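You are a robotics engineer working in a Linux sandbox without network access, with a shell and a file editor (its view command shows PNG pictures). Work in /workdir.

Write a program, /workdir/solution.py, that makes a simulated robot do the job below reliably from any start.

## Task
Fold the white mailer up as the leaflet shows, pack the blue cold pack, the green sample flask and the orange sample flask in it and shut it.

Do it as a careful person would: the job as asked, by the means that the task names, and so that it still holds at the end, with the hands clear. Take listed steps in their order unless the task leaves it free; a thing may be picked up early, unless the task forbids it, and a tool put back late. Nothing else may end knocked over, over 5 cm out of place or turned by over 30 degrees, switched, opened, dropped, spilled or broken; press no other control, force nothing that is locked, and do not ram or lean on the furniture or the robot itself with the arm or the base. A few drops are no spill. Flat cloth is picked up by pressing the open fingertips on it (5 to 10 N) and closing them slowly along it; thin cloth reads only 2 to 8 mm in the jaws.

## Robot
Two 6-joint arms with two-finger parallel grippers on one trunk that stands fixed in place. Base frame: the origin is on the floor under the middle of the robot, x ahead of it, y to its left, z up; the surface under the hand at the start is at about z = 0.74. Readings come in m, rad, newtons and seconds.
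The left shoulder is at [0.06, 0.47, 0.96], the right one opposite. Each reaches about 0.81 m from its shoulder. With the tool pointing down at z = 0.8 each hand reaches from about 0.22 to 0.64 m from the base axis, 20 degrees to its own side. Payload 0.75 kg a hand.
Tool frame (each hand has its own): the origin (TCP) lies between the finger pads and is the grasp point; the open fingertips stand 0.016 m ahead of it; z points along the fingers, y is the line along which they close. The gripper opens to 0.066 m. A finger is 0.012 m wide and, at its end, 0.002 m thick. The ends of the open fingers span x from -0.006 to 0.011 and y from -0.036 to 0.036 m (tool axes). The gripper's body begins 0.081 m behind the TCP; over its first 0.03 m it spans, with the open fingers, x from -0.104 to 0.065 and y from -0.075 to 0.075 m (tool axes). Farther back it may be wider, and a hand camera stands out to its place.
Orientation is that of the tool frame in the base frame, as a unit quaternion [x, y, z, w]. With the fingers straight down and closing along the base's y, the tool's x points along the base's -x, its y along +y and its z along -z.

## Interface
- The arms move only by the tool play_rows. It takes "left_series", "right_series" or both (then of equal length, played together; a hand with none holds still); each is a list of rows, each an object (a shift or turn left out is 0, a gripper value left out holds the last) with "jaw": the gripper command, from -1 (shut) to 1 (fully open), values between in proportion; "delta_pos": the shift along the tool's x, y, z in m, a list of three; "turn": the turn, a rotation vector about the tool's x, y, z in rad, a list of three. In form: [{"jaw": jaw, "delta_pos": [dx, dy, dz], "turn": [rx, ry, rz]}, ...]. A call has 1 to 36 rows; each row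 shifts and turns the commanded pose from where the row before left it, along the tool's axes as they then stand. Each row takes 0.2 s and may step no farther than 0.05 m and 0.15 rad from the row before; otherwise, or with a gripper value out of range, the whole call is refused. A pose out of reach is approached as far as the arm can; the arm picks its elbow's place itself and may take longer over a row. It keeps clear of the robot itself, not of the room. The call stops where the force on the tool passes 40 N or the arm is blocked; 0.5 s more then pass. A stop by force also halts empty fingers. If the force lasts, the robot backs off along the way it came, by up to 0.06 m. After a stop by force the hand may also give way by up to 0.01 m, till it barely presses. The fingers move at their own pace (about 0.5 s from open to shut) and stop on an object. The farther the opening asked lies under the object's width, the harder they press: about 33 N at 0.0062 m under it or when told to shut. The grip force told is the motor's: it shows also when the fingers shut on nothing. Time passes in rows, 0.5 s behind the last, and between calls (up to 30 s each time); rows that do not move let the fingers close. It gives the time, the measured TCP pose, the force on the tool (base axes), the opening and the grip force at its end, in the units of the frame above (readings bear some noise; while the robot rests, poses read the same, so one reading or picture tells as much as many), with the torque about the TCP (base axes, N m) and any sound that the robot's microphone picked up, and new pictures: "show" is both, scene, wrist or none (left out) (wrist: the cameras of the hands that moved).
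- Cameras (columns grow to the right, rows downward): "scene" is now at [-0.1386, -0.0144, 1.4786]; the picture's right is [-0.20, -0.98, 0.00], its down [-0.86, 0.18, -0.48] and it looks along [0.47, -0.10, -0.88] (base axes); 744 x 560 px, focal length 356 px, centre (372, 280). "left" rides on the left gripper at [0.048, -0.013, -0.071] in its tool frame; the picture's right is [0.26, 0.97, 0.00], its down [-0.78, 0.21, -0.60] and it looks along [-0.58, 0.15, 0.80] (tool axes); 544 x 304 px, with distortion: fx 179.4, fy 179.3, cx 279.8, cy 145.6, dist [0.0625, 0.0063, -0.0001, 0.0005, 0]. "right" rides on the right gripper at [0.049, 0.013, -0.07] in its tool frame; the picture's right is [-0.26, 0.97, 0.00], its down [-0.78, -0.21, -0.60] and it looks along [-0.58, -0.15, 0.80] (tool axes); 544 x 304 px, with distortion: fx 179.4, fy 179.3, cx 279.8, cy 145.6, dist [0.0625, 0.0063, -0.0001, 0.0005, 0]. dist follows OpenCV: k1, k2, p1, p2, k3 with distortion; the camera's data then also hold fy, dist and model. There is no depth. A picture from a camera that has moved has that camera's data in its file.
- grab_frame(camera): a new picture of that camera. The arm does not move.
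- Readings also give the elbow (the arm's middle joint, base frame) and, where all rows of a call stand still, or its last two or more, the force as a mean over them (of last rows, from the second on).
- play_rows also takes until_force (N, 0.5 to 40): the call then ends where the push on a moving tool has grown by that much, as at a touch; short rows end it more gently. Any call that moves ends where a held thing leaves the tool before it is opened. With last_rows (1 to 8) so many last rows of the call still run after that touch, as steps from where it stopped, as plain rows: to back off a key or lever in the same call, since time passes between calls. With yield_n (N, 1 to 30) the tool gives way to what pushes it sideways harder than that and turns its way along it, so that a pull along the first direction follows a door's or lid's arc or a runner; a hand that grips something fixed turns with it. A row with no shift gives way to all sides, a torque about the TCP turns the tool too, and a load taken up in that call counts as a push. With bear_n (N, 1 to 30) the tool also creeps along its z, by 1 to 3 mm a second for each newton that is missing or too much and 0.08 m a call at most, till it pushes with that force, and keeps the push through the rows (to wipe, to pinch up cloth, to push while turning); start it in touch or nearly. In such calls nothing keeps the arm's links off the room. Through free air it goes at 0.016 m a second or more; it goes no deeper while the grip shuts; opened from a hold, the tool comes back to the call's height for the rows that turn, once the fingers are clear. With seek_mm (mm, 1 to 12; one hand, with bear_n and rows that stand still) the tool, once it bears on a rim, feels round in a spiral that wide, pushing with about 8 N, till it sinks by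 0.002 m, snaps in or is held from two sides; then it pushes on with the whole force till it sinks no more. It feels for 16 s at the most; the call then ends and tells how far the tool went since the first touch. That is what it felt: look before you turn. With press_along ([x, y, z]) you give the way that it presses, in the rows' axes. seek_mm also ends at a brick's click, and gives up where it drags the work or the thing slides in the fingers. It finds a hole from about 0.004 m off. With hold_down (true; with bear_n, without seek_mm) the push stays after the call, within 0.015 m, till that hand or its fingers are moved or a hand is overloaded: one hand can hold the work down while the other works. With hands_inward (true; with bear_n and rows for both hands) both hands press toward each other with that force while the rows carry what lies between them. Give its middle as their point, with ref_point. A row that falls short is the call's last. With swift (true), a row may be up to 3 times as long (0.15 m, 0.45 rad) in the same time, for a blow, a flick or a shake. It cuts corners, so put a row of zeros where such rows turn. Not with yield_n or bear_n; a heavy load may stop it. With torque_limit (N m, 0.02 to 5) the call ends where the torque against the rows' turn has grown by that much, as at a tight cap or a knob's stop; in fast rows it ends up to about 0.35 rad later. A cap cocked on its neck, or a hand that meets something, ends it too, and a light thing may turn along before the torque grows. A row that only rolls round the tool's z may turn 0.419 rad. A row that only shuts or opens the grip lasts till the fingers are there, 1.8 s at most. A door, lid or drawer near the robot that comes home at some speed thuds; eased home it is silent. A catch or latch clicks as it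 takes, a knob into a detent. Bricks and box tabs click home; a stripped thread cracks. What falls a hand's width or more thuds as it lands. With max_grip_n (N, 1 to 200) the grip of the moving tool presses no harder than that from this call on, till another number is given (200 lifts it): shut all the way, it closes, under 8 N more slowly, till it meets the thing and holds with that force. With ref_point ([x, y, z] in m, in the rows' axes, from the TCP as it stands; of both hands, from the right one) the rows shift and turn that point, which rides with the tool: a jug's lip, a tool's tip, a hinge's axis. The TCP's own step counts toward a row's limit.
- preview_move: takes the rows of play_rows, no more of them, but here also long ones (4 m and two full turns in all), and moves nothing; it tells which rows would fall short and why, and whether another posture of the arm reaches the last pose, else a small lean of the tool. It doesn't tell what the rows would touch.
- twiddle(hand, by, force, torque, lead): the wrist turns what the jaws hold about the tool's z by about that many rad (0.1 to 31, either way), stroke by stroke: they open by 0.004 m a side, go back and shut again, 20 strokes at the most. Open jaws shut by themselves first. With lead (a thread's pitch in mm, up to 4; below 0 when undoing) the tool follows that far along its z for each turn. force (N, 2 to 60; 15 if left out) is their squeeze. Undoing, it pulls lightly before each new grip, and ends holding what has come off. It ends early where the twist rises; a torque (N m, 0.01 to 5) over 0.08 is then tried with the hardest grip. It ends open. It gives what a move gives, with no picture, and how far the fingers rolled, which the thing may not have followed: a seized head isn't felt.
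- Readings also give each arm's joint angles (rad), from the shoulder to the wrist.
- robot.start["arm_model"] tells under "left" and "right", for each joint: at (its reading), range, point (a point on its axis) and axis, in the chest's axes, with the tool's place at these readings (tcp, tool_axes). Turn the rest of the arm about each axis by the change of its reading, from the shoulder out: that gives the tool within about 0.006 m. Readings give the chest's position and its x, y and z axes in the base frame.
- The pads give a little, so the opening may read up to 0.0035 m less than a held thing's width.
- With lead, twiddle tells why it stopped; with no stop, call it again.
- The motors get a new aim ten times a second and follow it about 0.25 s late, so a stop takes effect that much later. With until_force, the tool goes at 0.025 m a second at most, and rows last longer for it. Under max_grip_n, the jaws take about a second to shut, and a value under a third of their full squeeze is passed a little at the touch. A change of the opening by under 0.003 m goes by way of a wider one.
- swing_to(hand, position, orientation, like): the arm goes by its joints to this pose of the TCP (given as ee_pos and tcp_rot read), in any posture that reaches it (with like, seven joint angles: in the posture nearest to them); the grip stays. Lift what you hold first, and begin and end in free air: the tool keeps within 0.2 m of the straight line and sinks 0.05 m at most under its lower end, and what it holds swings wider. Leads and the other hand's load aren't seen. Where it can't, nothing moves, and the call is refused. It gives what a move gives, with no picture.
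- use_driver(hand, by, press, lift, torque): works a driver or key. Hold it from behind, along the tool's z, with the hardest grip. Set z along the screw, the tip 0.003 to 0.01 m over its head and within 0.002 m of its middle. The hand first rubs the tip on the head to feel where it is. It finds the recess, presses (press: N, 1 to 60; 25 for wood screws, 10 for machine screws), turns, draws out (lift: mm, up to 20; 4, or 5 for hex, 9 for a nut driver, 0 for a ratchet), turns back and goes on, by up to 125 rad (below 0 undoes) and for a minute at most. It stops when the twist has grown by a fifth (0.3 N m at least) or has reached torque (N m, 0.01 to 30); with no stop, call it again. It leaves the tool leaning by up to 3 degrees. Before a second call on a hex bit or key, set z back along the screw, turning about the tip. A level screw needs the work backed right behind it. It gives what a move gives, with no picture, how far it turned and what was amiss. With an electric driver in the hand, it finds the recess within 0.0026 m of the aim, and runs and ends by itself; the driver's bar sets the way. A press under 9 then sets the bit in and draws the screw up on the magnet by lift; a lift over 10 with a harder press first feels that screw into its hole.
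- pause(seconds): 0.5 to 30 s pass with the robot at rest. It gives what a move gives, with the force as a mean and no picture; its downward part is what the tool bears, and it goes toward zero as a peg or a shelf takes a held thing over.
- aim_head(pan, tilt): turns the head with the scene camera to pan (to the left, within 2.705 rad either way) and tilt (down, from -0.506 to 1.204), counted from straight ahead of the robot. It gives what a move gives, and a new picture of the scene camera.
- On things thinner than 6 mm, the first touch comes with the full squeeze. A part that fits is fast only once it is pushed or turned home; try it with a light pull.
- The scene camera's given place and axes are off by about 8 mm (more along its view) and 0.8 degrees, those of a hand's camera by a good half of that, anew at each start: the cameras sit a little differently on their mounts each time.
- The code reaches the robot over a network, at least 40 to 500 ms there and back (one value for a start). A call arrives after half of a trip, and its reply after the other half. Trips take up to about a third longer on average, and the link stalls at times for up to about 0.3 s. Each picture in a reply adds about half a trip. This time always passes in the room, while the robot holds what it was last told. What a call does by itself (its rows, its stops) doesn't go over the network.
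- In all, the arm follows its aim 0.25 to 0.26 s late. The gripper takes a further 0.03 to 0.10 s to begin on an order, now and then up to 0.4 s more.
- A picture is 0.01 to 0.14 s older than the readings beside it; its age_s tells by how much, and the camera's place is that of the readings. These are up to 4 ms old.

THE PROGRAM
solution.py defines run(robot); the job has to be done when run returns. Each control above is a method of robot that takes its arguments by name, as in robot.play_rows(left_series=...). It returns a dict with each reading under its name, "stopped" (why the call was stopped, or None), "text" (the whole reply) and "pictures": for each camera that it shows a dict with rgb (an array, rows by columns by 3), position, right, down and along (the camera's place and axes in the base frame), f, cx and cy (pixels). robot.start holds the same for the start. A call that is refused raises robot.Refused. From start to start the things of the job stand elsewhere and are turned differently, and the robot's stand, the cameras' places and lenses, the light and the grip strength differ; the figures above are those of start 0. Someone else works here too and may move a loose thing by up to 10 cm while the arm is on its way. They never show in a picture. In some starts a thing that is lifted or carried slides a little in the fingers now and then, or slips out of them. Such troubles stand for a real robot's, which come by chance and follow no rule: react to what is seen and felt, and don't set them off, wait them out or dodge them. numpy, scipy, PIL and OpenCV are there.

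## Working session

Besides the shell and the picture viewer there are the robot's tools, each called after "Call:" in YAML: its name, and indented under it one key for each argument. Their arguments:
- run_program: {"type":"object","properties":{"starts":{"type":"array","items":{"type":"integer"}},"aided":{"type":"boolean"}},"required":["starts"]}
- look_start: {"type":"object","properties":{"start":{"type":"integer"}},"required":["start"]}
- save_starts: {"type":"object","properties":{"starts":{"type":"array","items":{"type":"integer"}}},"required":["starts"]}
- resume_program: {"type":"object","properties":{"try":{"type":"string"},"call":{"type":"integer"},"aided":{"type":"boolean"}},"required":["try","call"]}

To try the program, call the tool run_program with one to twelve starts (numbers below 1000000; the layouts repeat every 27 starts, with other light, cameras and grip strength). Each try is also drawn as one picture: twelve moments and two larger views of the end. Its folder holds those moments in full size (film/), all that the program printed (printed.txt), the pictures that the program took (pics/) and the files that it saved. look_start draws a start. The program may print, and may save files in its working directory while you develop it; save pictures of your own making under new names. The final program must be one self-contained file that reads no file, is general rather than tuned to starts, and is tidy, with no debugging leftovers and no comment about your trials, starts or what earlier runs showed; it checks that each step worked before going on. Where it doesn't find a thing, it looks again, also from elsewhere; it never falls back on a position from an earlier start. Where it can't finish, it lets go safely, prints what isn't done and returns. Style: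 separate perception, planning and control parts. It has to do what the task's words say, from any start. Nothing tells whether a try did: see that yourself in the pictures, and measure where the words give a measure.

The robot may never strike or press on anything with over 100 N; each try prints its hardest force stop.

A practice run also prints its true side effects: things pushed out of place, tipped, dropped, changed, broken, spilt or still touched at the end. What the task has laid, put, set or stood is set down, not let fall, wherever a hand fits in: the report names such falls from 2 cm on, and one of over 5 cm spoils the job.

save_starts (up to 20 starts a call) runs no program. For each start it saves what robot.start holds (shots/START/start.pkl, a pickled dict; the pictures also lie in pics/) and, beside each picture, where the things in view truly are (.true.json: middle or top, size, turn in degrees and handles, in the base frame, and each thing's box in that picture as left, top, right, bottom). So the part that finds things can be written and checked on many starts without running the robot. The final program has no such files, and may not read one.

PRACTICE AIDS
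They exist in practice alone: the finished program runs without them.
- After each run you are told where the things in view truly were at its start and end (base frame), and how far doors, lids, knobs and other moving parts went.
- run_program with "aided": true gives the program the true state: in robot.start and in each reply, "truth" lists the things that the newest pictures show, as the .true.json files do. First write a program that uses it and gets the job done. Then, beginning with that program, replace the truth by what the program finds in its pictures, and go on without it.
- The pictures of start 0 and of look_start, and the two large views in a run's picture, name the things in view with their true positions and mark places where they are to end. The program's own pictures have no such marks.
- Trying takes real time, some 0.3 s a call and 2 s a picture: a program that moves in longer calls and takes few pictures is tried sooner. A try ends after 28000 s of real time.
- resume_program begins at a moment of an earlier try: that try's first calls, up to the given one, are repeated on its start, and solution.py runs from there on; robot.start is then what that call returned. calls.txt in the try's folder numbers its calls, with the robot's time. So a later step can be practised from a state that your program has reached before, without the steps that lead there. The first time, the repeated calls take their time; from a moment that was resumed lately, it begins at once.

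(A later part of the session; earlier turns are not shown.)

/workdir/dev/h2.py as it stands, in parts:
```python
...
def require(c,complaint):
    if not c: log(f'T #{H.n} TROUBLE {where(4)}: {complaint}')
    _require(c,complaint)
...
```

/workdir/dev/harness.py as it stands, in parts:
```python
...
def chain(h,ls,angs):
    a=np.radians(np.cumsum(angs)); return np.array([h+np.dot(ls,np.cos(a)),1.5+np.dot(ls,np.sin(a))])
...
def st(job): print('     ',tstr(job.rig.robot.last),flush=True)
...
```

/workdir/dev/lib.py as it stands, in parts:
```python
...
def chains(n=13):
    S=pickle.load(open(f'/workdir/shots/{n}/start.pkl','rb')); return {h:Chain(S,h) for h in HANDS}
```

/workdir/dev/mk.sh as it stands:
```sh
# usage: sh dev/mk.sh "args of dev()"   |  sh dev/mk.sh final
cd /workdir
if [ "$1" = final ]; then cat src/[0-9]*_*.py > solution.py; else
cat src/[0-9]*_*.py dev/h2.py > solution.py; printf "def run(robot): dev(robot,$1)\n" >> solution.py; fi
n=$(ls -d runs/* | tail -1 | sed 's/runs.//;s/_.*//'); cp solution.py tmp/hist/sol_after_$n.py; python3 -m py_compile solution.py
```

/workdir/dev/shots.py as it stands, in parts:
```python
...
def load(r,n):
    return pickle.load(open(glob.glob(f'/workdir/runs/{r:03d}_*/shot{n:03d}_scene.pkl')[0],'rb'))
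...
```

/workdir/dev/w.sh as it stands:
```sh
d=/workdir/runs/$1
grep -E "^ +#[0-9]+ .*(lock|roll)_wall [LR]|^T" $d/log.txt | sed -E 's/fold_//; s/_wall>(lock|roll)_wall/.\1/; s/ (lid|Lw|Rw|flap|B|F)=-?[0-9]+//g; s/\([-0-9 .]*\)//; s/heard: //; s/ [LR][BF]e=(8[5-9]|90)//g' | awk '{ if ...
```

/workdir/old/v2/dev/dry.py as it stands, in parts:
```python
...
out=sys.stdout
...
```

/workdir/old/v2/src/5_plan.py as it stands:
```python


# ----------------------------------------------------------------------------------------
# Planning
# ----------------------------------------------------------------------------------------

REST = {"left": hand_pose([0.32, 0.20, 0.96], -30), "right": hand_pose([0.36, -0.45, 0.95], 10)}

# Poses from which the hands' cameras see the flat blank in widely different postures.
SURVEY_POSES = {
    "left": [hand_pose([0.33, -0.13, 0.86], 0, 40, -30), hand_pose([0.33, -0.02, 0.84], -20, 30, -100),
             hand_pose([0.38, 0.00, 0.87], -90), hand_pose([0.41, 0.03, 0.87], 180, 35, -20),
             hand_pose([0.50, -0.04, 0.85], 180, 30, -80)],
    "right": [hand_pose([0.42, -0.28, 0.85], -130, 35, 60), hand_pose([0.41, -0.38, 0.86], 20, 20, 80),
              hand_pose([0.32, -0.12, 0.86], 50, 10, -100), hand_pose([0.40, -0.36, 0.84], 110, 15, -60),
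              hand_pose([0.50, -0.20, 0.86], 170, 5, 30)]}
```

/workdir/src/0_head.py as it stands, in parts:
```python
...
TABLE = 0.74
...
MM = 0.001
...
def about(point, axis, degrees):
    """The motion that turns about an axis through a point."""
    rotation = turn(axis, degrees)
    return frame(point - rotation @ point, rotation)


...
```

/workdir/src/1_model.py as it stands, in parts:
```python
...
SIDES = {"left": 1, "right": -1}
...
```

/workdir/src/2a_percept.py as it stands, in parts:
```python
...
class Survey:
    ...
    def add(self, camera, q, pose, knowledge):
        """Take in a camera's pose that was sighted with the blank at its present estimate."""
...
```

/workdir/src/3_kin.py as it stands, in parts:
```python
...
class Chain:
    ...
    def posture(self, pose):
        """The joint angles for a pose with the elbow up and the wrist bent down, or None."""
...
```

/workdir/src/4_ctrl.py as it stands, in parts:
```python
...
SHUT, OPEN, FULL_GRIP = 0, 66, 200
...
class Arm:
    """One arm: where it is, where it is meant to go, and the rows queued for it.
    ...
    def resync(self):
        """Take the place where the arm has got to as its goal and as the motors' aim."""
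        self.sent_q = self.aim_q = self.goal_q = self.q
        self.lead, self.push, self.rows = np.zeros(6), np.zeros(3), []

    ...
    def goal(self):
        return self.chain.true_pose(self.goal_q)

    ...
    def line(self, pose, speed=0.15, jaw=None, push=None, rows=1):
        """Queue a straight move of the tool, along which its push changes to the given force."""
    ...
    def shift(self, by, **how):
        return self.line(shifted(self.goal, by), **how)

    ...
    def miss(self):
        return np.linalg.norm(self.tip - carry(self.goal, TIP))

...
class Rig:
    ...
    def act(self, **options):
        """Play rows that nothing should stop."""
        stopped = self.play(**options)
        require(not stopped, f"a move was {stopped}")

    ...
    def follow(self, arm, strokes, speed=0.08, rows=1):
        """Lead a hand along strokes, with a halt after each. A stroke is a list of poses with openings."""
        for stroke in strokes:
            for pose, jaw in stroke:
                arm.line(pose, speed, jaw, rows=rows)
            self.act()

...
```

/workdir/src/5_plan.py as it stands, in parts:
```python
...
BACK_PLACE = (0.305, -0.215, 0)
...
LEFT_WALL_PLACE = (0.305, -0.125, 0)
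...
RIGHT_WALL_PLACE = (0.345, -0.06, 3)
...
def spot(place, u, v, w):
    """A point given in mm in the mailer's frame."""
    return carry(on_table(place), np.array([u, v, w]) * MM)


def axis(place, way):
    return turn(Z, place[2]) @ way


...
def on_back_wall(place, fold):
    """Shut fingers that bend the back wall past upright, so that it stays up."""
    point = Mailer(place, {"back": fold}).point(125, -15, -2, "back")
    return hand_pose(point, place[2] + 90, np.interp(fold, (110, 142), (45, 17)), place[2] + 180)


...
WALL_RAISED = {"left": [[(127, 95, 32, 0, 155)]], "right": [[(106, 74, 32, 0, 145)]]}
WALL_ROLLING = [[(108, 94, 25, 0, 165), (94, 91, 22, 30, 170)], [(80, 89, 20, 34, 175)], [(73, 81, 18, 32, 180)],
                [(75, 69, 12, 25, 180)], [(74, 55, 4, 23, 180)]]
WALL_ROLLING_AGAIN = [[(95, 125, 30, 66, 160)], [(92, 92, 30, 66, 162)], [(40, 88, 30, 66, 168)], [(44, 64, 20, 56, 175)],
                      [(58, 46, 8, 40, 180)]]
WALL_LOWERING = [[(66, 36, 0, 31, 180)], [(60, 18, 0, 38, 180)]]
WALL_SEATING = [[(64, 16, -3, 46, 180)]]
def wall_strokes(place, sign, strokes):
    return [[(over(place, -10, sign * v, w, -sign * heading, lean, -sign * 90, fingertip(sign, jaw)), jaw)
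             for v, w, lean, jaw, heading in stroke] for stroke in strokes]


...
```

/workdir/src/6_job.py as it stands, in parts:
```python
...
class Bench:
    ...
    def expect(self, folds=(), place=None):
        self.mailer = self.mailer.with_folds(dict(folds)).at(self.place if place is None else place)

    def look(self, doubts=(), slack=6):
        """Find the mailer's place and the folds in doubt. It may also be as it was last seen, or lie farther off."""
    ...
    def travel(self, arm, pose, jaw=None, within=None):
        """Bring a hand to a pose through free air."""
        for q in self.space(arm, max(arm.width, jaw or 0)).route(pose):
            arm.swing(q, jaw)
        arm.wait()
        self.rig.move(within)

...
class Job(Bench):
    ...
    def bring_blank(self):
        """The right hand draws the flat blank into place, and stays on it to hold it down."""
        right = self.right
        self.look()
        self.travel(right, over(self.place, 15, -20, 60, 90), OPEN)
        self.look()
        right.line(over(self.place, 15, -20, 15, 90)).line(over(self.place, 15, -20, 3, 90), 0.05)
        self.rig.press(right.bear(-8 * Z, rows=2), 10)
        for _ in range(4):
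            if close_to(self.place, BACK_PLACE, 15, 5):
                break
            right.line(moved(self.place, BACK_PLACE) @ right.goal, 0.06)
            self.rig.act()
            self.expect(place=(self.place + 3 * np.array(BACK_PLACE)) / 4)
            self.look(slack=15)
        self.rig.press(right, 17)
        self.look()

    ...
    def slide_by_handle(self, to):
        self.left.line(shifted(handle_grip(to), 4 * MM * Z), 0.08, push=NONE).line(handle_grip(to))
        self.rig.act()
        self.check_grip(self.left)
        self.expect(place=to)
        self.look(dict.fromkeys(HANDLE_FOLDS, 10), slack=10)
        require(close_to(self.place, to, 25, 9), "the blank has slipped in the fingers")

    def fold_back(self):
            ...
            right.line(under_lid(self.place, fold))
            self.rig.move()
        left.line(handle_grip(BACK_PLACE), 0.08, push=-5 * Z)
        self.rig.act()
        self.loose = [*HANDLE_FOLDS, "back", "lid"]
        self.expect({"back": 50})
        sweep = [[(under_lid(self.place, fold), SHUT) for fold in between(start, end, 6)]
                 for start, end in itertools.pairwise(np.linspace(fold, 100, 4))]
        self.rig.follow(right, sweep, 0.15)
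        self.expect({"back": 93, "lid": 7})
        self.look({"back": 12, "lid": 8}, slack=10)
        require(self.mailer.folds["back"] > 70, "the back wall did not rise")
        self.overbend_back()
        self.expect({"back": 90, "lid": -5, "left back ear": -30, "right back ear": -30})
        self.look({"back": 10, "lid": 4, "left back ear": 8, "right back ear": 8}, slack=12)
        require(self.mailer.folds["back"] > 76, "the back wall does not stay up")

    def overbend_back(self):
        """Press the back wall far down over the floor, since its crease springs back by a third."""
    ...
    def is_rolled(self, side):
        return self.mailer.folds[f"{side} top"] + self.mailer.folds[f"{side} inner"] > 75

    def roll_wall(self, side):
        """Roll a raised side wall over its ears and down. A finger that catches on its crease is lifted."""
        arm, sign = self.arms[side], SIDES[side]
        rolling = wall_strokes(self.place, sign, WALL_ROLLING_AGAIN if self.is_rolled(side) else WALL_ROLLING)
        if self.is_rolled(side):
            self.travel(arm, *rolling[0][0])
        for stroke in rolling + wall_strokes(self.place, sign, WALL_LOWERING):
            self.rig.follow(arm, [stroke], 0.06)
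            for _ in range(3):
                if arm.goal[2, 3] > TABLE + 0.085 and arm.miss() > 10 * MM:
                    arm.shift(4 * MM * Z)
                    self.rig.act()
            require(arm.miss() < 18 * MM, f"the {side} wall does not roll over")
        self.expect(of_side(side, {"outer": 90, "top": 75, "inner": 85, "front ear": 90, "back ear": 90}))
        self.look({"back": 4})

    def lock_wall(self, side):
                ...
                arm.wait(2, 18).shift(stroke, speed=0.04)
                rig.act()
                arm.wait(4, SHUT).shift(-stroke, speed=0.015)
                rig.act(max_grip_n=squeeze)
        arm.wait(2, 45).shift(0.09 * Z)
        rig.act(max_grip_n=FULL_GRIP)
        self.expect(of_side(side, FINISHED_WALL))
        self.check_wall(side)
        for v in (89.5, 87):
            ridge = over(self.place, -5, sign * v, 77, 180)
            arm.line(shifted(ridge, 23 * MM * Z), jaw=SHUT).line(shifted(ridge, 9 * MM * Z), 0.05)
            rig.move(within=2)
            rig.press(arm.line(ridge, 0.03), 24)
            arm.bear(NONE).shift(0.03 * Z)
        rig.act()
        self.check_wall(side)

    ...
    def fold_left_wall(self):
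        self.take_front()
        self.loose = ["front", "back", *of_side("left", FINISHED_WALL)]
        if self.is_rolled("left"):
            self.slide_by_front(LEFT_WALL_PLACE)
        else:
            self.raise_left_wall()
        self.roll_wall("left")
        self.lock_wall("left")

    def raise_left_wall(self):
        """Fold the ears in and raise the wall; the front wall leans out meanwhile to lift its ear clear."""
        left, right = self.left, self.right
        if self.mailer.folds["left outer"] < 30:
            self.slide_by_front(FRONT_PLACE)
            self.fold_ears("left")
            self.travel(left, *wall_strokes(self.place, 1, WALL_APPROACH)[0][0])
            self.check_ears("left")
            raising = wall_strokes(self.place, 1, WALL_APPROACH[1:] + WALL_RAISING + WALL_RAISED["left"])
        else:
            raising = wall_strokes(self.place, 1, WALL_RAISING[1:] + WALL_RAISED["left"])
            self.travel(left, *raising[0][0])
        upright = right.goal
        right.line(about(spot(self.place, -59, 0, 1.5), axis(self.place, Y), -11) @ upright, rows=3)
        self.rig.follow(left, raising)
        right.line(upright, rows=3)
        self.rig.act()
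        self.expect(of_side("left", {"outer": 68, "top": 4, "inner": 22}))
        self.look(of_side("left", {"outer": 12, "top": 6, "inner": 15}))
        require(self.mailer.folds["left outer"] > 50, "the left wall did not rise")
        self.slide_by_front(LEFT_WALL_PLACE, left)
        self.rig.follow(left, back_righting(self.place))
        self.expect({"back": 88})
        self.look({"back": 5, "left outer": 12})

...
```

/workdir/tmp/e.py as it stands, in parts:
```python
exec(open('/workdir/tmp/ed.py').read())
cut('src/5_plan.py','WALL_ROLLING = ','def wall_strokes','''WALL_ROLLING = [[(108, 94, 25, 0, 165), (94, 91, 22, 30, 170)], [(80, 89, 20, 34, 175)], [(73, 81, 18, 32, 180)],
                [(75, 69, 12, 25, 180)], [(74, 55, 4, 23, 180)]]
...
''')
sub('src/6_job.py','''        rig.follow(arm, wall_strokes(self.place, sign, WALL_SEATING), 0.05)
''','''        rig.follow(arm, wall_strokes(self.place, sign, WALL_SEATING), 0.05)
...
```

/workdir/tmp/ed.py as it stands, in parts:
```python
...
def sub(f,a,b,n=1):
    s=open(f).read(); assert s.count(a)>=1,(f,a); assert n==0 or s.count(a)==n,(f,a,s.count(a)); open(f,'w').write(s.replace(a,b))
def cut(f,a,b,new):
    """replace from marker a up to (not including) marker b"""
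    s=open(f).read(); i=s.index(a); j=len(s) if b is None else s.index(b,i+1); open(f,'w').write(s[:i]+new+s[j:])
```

```bash
cd /workdir; cat tmp/ed.py; cat > tmp/e1.py <<'E'
exec(open('tmp/ed.py').read())
P,J='src/5_plan.py','src/6_job.py'
sub(P,'''WALL_ROLLING = [[(108, 94, 25, 0, 165), (94, 91, 22, 30, 170)], [(80, 89, 20, 34, 175)], [(73, 81, 18, 32, 180)],
                [(75, 69, 12, 25, 180)], [(74, 55, 4, 23, 180)]]
WALL_ROLLING_AGAIN = [[(95, 125, 30, 66, 160)], [(92, 92, 30, 66, 162)], [(40, 88, 30, 66, 168)], [(44, 64, 20, 56, 175)],
                      [(58, 46, 8, 40, 180)]]
''','''WALL_TIPPING = {"left": [[(108, 94, 25, 0, 165), (94, 91, 22, 30, 170)], [(80, 89, 20, 34, 175)]],
                "right": [[(108, 100, 25, 0, 165), (94, 99, 22, 30, 170)], [(80, 97, 20, 34, 175)]]}
WALL_ROLLING = [[(73, 81, 18, 32, 180)], [(75, 69, 12, 25, 180)], [(74, 55, 4, 23, 180)]]
WALL_ROLLING_AGAIN = [[(104, 125, 40, 66, 155)], [(104, 88, 40, 66, 158)], [(46, 90, 40, 66, 160)],
                      [(46, 66, 22, 55, 170)], [(58, 46, 8, 40, 180)]]
''')
sub(J,'''        rolling = wall_strokes(self.place, sign, WALL_ROLLING_AGAIN if self.is_rolled(side) else WALL_ROLLING)
        if self.is_rolled(side):
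            self.travel(arm, *rolling[0][0])
''','''        if self.is_rolled(side):
            rolling = wall_strokes(self.place, sign, WALL_ROLLING_AGAIN)
            self.travel(arm, *rolling[0][0])
        else:
            rolling = wall_strokes(self.place, sign, WALL_TIPPING[side] + WALL_ROLLING)
''')
sub(J,'''            for _ in range(3):
                if arm.goal[2, 3] > TABLE + 0.085 and arm.miss() > 10 * MM:
                    arm.shift(4 * MM * Z)''','''            for _ in range(4):
                if arm.goal[2, 3] > TABLE + 0.085 and arm.miss() > 10 * MM:
                    arm.shift(5 * MM * Z)''')
sub(J,'for v in (89.5, 87):','for v in (88.5, 86, 83.5):')
sub(J,'''            self.raise_left_wall()
        self.roll_wall("left")
''','''            self.raise_left_wall()
        self.right.line(self.leaned_out(4), rows=2)
        self.rig.act()
        self.roll_wall("left")
''')
sub(J,'''    def raise_left_wall(self):''','''    def leaned_out(self, degrees):
        """The right hand's pose with the front wall, which it holds, leaning out."""
        return about(spot(self.place, -59, 0, 1.5), axis(self.place, Y), -degrees) @ self.right.goal

    def raise_left_wall(self):''')
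sub(J,'right.line(about(spot(self.place, -59, 0, 1.5), axis(self.place, Y), -11) @ upright, rows=3)','right.line(self.leaned_out(11), rows=3)')
sub(J,'''        self.rig.follow(right, sweep, 0.15)
        self.expect({"back": 93, "lid": 7})
        self.look({"back": 12, "lid": 8}, slack=10)
        require(self.mailer.folds["back"] > 70, "the back wall did not rise")
        self.overbend_back()
        self.expect({"back": 90, "lid": -5, "left back ear": -30, "right back ear": -30})
        self.look({"back": 10, "lid": 4, "left back ear": 8, "right back ear": 8}, slack=12)
        require(self.mailer.folds["back"] > 76, "the back wall does not stay up")
''','''        self.rig.follow(right, sweep + [[(on_back_wall(self.place, 102), SHUT)]], 0.15)
        self.expect({"back": 97, "lid": 0})
        self.look({"back": 12, "lid": 8}, slack=10)
        require(self.mailer.folds["back"] > 70, "the back wall did not rise")
        for _ in range(3):
            self.overbend_back()
            self.expect({"back": 90, "lid": -5, "left back ear": -30, "right back ear": -30})
            self.look({"back": 10, "lid": 4, "left back ear": 8, "right back ear": 8}, slack=12)
            if self.mailer.folds["back"] > 85.5:
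                return
            self.slide_by_handle(BACK_PLACE)
        require(self.mailer.folds["back"] > 78, "the back wall does not stay up")
''')
E
python3 tmp/e1.py; sh dev/mk.sh ""; cat dev/dry.py | head -40; python3 dev/dry.py 0 2>&1 | tail -20
```

```text
import re
def sub(f,a,b,n=1):
    s=open(f).read(); assert s.count(a)>=1,(f,a); assert n==0 or s.count(a)==n,(f,a,s.count(a)); open(f,'w').write(s.replace(a,b))
def cut(f,a,b,new):
    """replace from marker a up to (not including) marker b"""
    s=open(f).read(); i=s.index(a); j=len(s) if b is None else s.index(b,i+1); open(f,'w').write(s[:i]+new+s[j:])
"""kinematic dry run of the whole job with perception stubbed out: python3 dev/dry.py [start]"""
import sys,os,traceback,pickle,glob,json,numpy as np
os.makedirs('/workdir/tmp/dry',exist_ok=True); os.chdir('/workdir/tmp/dry')
exec(compile(''.join(open(f).read() for f in sorted(glob.glob('/workdir/src/[0-9]*_*.py')))+open('/workdir/dev/h2.py').read(),'all','exec'),globals())
N=int(sys.argv[1]) if len(sys.argv)>1 else 13
S=pickle.load(open(f'/workdir/shots/{N}/start.pkl','rb')); TR={}
for f in glob.glob(f'/workdir/shots/{N}/pics/*.true.json'):
    j=json.load(open(f)); TR.update({t['name']:t for t in (j if isinstance(j,list) else next(v for v in j.values() if isinstance(v,list)))})
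IT={i:next((np.r_[t['centre'][:2],t['yaw']] for n,t in TR.items() if n in i.name),np.array(d)) for i,d in zip(ITEMS,([.38,.09,0],[.53,0,30],[.5,-.44,60]))}
LOW=[]
class Fake:
    class Refused(Exception): pass
    start=S; t=0; w={'left':.066,'right':.066}
    def reply(s):
        r={'time_s':s.t,'stopped':None,'text':''}
        for h,a in H.job.arms.items():
            P=a.chain.read_pose(a.goal_q); q=np.zeros(7); q[[0,1,3,4,5,6]]=a.goal_q
            r.update({h+'_ee_pos':P[:3,3],h+'_tcp_rot':Rotation.from_matrix(P[:3,:3]).as_quat(),h+'_joint angles':q,h+'_ft_force':-a.push,h+'_grip_width':s.w[h]})
        return r
    def play_rows(s,**k):
        for h in HANDS:
            for r in k.get(h+'_series',[]):
                if 'jaw' in r: s.w[h]=(r['jaw']+1)*.033
        s.t+=.2*len(k.get('left_series') or k['right_series'])+.7; return s.reply()
    def pause(s,seconds): return s.reply()
    def grab_frame(s,camera): return {'pictures':{},'text':''}
_step=Arm._step
def step(a,q,jaw=None):
    lim=min((q-a.chain.limits[:,0]).min(),(a.chain.limits[:,1]-q).min())
    if abs(q[4])<.24 or lim<.06: log('X singular/limit',a.hand,where(),q.round(2).tolist())
    p=surface(hand_parts(a.chain.true_pose(q),a.width)); LOW.append((where(9),p[p[:,2]<TABLE+.026]))
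    _step(a,q,jaw)
Arm._step=step
def survey(j): j.rest(j.left,j.right); j.mailer=Mailer(tplace({'truth':list(TR.values())})); j.tracker=1
Job.survey=survey; Bench.look=lambda j,*a,**k: None; Bench.check_grip=lambda *a: None
Rig.view=lambda *a: None; Bench.find=lambda j,i: IT[i]; shows_in_box=lambda *a: True; Bench.palettes=None
def spot_item(v,p,i): return IT[i]
_drag=Space.drag
def sdrag(s,a,b):
    H.poses=r=_drag(s,a,b); return r or None
S ck#2 t4 real 1 step 1: make room for the folding
I drag the blue cold pack left (342 99 -10.0) (415 115 -10.0)
I drag the green sample flask left (441 19 -83.0) (520 50 -83.0)
I drag the orange sample flask right (483 -438 -77.0) (470 -460 -77.0)
S ck#20 t33 real 3 step 2: take hold of the blank
S ck#40 t60 real 4 step 3: fold up the back wall
X singular/limit left fold_back [1.02, 0.51, 1.9, 1.4, 0.22, -0.36]
X singular/limit left fold_back [1.07, 0.47, 1.94, 1.61, 0.12, -0.6]
X singular/limit left fold_back [1.02, 0.51, 1.9, 1.4, 0.22, -0.36]
S ck#61 t96 real 5 step 4: fold up the front wall
S ck#75 t120 real 7 step 5: fold the left wall over its ears
S ck#138 t226 real 11 step 6: fold the right wall over its ears
S ck#197 t322 real 14 step 7: pack the blue cold pack
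I drag the blue cold pack left (415 115 -10.0) (380 -20 -10.0)
S ck#218 t372 real 18 step 8: pack the green sample flask
I drag the green sample flask left (520 50 -83.0) (380 -20 -83.0)
S ck#234 t416 real 22 step 9: pack the orange sample flask
S ck#248 t450 real 23 step 10: fold the lid's wings
S ck#270 t490 real 25 step 11: tuck the flap in and shut the lid
S END ck#296 t542 real 28 -
```

```bash
cd /workdir; cat dev/lib.py | head -30; cat > tmp/t1.py <<'E'
import glob,pickle,numpy as np
exec(''.join(open(f).read() for f in sorted(glob.glob('/workdir/src/[0-9]*_*.py'))))
np.set_printoptions(precision=2,suppress=True,linewidth=200)
for N in (1,5,13,20):
  S=pickle.load(open(f'/workdir/shots/{N}/start.pkl','rb'))
  for side,pl in (('left',LEFT_WALL_PLACE),('right',RIGHT_WALL_PLACE)):
    for d in ((0,0,0),(.015,.015,5),(-.015,-.015,-5),(.015,-.015,-5),(-.015,.015,5)):
      place=np.add(pl,d); a=Arm(side,S); st=wall_strokes(place,SIDES[side],WALL_ROLLING_AGAIN+WALL_LOWERING+WALL_SEATING)
      q=a.chain.posture(st[0][0][0])
      if q is None: print(N,side,d,'no posture'); continue
      a.q=q; a.resync()
      try:
        for s in st:
          for p,j in s: a.line(p)
        qs=np.array([r[0] for r in a.rows]); print(N,side,d,'ok',min((qs-a.chain.limits[:,0]).min(),(a.chain.limits[:,1]-qs).min()).round(2),abs(qs[:,4]).min().round(2)) if N==1 else 0
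      except Trouble as e: print(N,side,d,e)
E
python3 tmp/t1.py
```

```text
import sys,os,pickle,glob,json,numpy as np
exec(compile(''.join(open(f).read() for f in sorted(glob.glob('/workdir/src/[0-9]*_*.py'))),'all','exec'),globals())
np.set_printoptions(precision=2,suppress=True,linewidth=200)
def chains(n=13):
    S=pickle.load(open(f'/workdir/shots/{n}/start.pkl','rb')); return {h:Chain(S,h) for h in HANDS}
1 left (0, 0, 0) ok 0.17 0.38
1 left (0.015, 0.015, 5) ok 0.14 0.31
1 left (-0.015, -0.015, -5) ok 0.16 0.45
1 left (0.015, -0.015, -5) ok 0.08 0.5
1 left (-0.015, 0.015, 5) ok 0.05 0.26
1 right (0, 0, 0) no posture
1 right (0.015, 0.015, 5) no posture
1 right (-0.015, -0.015, -5) no posture
1 right (0.015, -0.015, -5) no posture
1 right (-0.015, 0.015, 5) no posture
5 right (0, 0, 0) no posture
5 right (0.015, 0.015, 5) no posture
5 right (-0.015, -0.015, -5) no posture
5 right (0.015, -0.015, -5) no posture
5 right (-0.015, 0.015, 5) no posture
13 right (0, 0, 0) no posture
13 right (0.015, 0.015, 5) no posture
13 right (-0.015, -0.015, -5) no posture
13 right (0.015, -0.015, -5) no posture
13 right (-0.015, 0.015, 5) no posture
20 right (0, 0, 0) no posture
20 right (0.015, 0.015, 5) no posture
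20 right (-0.015, -0.015, -5) no posture
20 right (0.015, -0.015, -5) no posture
20 right (-0.015, 0.015, 5) no posture
```

```bash
cd /workdir; cat src/3_kin.py | sed -n 1,99p; cat > tmp/t1.py <<'E'
exec(open('dev/lib.py').read())
C=chains(1)['right']
for lean in (30,35,40):
  for h in (135,140,145,150,155,160,165,170):
    o=[]
    for v,w in ((104,125),(104,88),(46,90)):
      p=wall_strokes(RIGHT_WALL_PLACE,-1,[[(v,w,lean,66,h)]])[0][0][0]; q=C.posture(p)
      o.append('-' if q is None else f'{min((q-C.limits[:,0]).min(),(C.limits[:,1]-q).min()):.2f}/{np.argmin(np.minimum(q-C.limits[:,0],C.limits[:,1]-q))}')
    print(lean,h,o)
E
python3 tmp/t1.py
```

```text
# ----------------------------------------------------------------------------------------
# Kinematics
# ----------------------------------------------------------------------------------------

def block(xs, ys, depths):
    """The corners of a block in the tool's frame, given in mm and by depth behind the fingertips."""
    return np.array([[x, y, 17 - depth] for x in xs for y in ys for depth in depths]) * MM


FINGER = np.vstack([block((-1, 9), (0, 2.4), [0]), block((-27, 27), (0, 28), [64, 89])])
HAND_PARTS = [block((-23, 23), (-75, 75), (89, 117)), block((40, 63), (-25, 25), (87, 107)),
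              block((-120, -23), (-25, 25), (107, 152)), block((-32, 32), (-32, 32), (117, 240))]


def hand_parts(pose, width):
    """The corners of the convex parts of a hand whose jaws are so many mm apart."""
    finger = FINGER + max(width, 0) * MM / 2 * Y
    return [carry(pose, part) for part in (finger, finger * [1, -1, 1], *HAND_PARTS)]


class Chain:
    """One arm's joints, and how far its hand truly lies from where the motors read it."""

    JOINTS = [0, 1, 3, 4, 5, 6]
    # Spread of the errors: joint zeros, shoulder shift, tool shift and tool turn.
    ERROR_SPREAD = np.r_[0.03, 0.01, 0.01, 0.05, 0.035, 0.04, [0.003] * 3, [0.0012] * 3, 0.004, 0.004, 0.01]

    def __init__(self, start, hand):
        model, chest = start["arm_model"][hand], np.array(start["chest position"])
        self.zero = np.array(model["at"])[self.JOINTS]
        self.limits = np.array(model["range"])[self.JOINTS]
        self.points = np.array(model["point"])[self.JOINTS] + chest
        self.axes = unit(np.array(model["axis"])[self.JOINTS])
        axes = Rotation.from_matrix(np.array(model["tool_axes"]).T).as_matrix()
        self.tool = frame(model["tcp"] + chest, axes)
        self.shoulder = self.points[1]
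        self.error = np.zeros(len(self.ERROR_SPREAD))

    def links(self, q):
        """The read pose of the tool at joint angles q, its Jacobian and the joints' places."""
        rotation, shift = np.eye(3), np.zeros(3)
        axes, points = np.empty((6, 3)), np.empty((6, 3))
        for i in range(6):
            axes[i], points[i] = rotation @ self.axes[i], rotation @ self.points[i] + shift
            rotation = rotation @ from_rotvec(self.axes[i] * (q[i] - self.zero[i]))
            shift = points[i] - rotation @ self.points[i]
        pose = frame(shift, rotation) @ self.tool
        return pose, np.vstack([np.cross(axes, pose[:3, 3] - points).T, axes.T]), points

    def read_pose(self, q):
        return self.links(q)[0]

    def true_pose(self, q, error=None):
        error = self.error if error is None else error
        return shifted(self.read_pose(q + error[:6]), error[6:9]) @ frame(error[9:12], from_rotvec(error[12:]))

    def parts(self, q, width):
        """The corners of convex bodies that cover the arm and its hand."""
        pose, points = self.true_pose(q), self.links(q + self.error[:6])[2]
        bones = [points[1], points[2], points[4], carry(pose, [0, 0, -0.16])]
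        girth = 0.05 * np.vstack([np.eye(3), -np.eye(3), unit(block((-1, 1), (-1, 1), (16, 18)))])
        return hand_parts(pose, width) + [np.vstack([a + girth, b + girth]) for a, b in zip(bones, bones[1:])]

    def _solve(self, pose, q, offset):
        weights = np.array([1, 1, 1, 0.2, 0.2, 0.2])
        for _ in range(40):
            now, jacobian, _ = self.links(q + offset)
            miss = gap(now, pose) * weights
            if np.linalg.norm(miss) < 5e-5:
                break
            jacobian = jacobian * weights[:, None]
            step = jacobian.T @ np.linalg.solve(jacobian @ jacobian.T + 2e-5 * np.eye(6), miss)
            q = np.clip(q + step * min(1, 0.4 / abs(step).max()), self.limits[:, 0], self.limits[:, 1])
        return q, np.linalg.norm(miss)

    def read_joints(self, pose, near):
        """The joint angles at which the motors read this pose."""
        return self._solve(pose, near, 0)[0]

    def joints(self, pose, near):
        """The joint angles that truly put the tool at this pose, and by how much they miss it."""
        error = self.error
        flange = shifted(pose @ inverse(frame(error[9:12], from_rotvec(error[12:]))), -error[6:9])
        return self._solve(flange, near, error[:6])

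    def posture(self, pose):
        """The joint angles for a pose with the elbow up and the wrist bent down, or None."""
        reach = pose[:3, 3] - 0.2 * pose[:3, 2] - self.shoulder
        heading = np.arctan2(reach[1], reach[0])
        guess = np.array([heading * self.axes[0][2], 0.4, 1.3, 0, 1.4, 0])
        rest = self.read_pose(guess)[:3, :3]
        roll = rest.T @ pose[:3, :3]
        sense = self.axes[5] @ self.tool[:3, 2]
        guess[5] = np.clip(sense * np.arctan2(roll[1, 0] - roll[0, 1], roll[0, 0] + roll[1, 1]), -2.9, 2.9)
        q, miss = self.joints(pose, guess)
        roomy = min((q - self.limits[:, 0]).min(), (self.limits[:, 1] - q).min()) > 0.08
        return q if miss < 0.001 and roomy and q[2] > 0.25 and q[4] > 0.15 else None
30 135 ['0.67/5', '0.51/5', '0.71/5']
30 140 ['0.57/5', '0.41/5', '0.61/5']
30 145 ['0.47/5', '0.31/5', '0.51/5']
30 150 ['0.38/5', '0.22/5', '0.42/5']
30 155 ['0.28/5', '0.13/5', '0.32/5']
30 160 ['0.19/5', '-', '0.23/5']
30 165 ['0.10/5', '-', '0.14/5']
30 170 ['-', '-', '-']
35 135 ['0.46/5', '0.28/5', '0.46/5']
35 140 ['0.37/5', '0.18/5', '0.36/5']
35 145 ['0.27/5', '0.09/5', '0.26/5']
35 150 ['0.18/5', '-', '0.17/5']
35 155 ['0.08/5', '-', '-']
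35 160 ['-', '-', '-']
35 165 ['-', '-', '-']
35 170 ['-', '-', '-']
40 135 ['0.27/5', '-', '0.22/5']
40 140 ['0.17/5', '-', '0.12/5']
40 145 ['-', '-', '-']
40 150 ['-', '-', '-']
40 155 ['-', '-', '-']
40 160 ['-', '-', '-']
40 165 ['-', '-', '-']
40 170 ['-', '-', '-']
```

```bash
cd /workdir; grep -n INJECT runs/105_start1/log.txt; sh dev/w.sh 105_start1 | sed -n 8,34p
```

```text
150:T #158 INJECTED fold_left_wall>lock_wall
 #157 l.lock L1 [-7 86 17] e[0 -1 0] F[-7 13 2] w46.7 Lo=89 Lt=76 Li=83
 #158 l.lock L4 [-7 86 17] e[0 0 0] F[-4 8 3] w17.7 Lo=90 Lt=73 Li=99
T #158 INJECTED l.lock
 #172 l.roll L1 [-18 123 107] e[-1 0 -2] F[3 -6 -3] w66.1 LFe=84 LBe=80 Lo=47 Lt=42 Li=59
 #173 l.roll L3 [-15 120 77] e[1 0 1] F[0 -2 5] w66.1 LFe=84 LBe=80 Lo=46 Lt=43 Li=61
 #174 l.roll L5 [-16 67 91] e[1 -6 19] F[-6 15 19] w65.8 LFe=91 Lo=90 Lt=43 Li=60
 #175 l.roll L1 [-16 68 92] e[0 -6 16] F[-2 5 6] w65.7 Lo=90 Lt=43 Li=60
 #176 l.roll L1 [-16 68 91] e[0 -6 11] F[-1 3 2] w65.7 Lo=90 Lt=42 Li=60
 #177 l.roll L1 [-16 69 91] e[0 -5 7] F[1 1 0] w65.6 Lo=89 Lt=42 Li=60
 #178 l.roll L3 [-18 68 86] e[-2 -11 32] F[-9 18 26] w56.0 LFe=96 LBe=91 Lo=90 Lt=42 Li=60
T #178 TROUBLE l.roll: the left wall does not roll over
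 #194 l.roll L1 [-17 123 109] e[2 1 0] F[0 3 2] w65.7 LFe=82 LBe=76 Lo=46 Lt=42 Li=59
 #195 l.roll L3 [-16 120 77] e[2 0 1] F[1 1 2] w65.7 LFe=82 LBe=76 Lo=46 Lt=43 Li=62
 #196 l.roll L5 [-20 60 96] e[-1 -10 24] F[-7 12 18] w65.3 LFe=101 LBe=96 Lo=91 Lt=71 Li=46
 #197 l.roll L1 [-20 60 96] e[-1 -10 20] F[0 0 9] w65.6 LFe=98 LBe=94 Lo=91 Lt=67 Li=46
 #198 l.roll L1 [-20 62 96] e[-1 -8 16] F[-2 2 6] w65.4 LBe=91 Lo=90 Lt=65 Li=46
 #199 l.roll L1 [-21 63 96] e[-2 -7 12] F[1 -2 3] w65.6 Lo=89 Lt=62 Li=46
 #200 l.roll L3 [-21 61 91] e[-1 -13 37] F[-11 20 27] w55.5 LFe=92 Lo=90 Lt=66 Li=47
T #200 TROUBLE l.roll: the left wall does not roll over
T FAILED fold the l wall over its ears gave up
```

```bash
cd /workdir; cat > tmp/e1.py <<'E'
exec(open('tmp/ed.py').read())
P,J='src/5_plan.py','src/6_job.py'
cut(P,'WALL_ROLLING_AGAIN =','WALL_LOWERING =','''WALL_ROLLING_AGAIN = [[(104, 125, 30, 66, 150)], [(104, 76, 30, 66, 150)], [(50, 78, 30, 66, 160)],
                      [(50, 62, 20, 54, 172)], [(58, 46, 8, 40, 180)]]
''')
E
python3 tmp/e1.py; cat > tmp/t1.py <<'E'
exec(open('dev/lib.py').read())
for N in (1,5,13,20):
  S=pickle.load(open(f'/workdir/shots/{N}/start.pkl','rb'))
  for side,pl in (('left',LEFT_WALL_PLACE),('right',RIGHT_WALL_PLACE)):
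    for d in ((0,0,0),(.015,.015,5),(-.015,-.015,-5),(.015,-.015,-5),(-.015,.015,5)):
      place=np.add(pl,d); a=Arm(side,S); st=wall_strokes(place,SIDES[side],WALL_ROLLING_AGAIN+WALL_LOWERING+WALL_SEATING)
      q=a.chain.posture(st[0][0][0])
      if q is None: print(N,side,d,'no posture'); continue
      a.q=q; a.resync()
      try:
        for s in st:
          for p,j in s: a.line(p)
        qs=np.array([r[0] for r in a.rows]); print(N,side,d,'ok',min((qs-a.chain.limits[:,0]).min(),(a.chain.limits[:,1]-qs).min()).round(2),abs(qs[:,4]).min().round(2)) if N==1 else 0
      except Trouble as e: print(N,side,d,e)
E
python3 tmp/t1.py; sh dev/mk.sh "watch=('roll_wall','lock_wall'),tries=3,inject={17:[('lock_wall',2,'left'),('lock_wall',2,'right')]}"
```

```text
1 left (0, 0, 0) ok 0.21 0.44
1 left (0.015, 0.015, 5) ok 0.25 0.39
1 left (-0.015, -0.015, -5) ok 0.16 0.51
1 left (0.015, -0.015, -5) ok 0.08 0.56
1 left (-0.015, 0.015, 5) ok 0.3 0.34
1 right (0, 0, 0) ok 0.15 0.54
1 right (0.015, 0.015, 5) ok 0.15 0.63
1 right (-0.015, -0.015, -5) ok 0.13 0.45
1 right (0.015, -0.015, -5) ok 0.17 0.5
1 right (-0.015, 0.015, 5) ok 0.14 0.58
```

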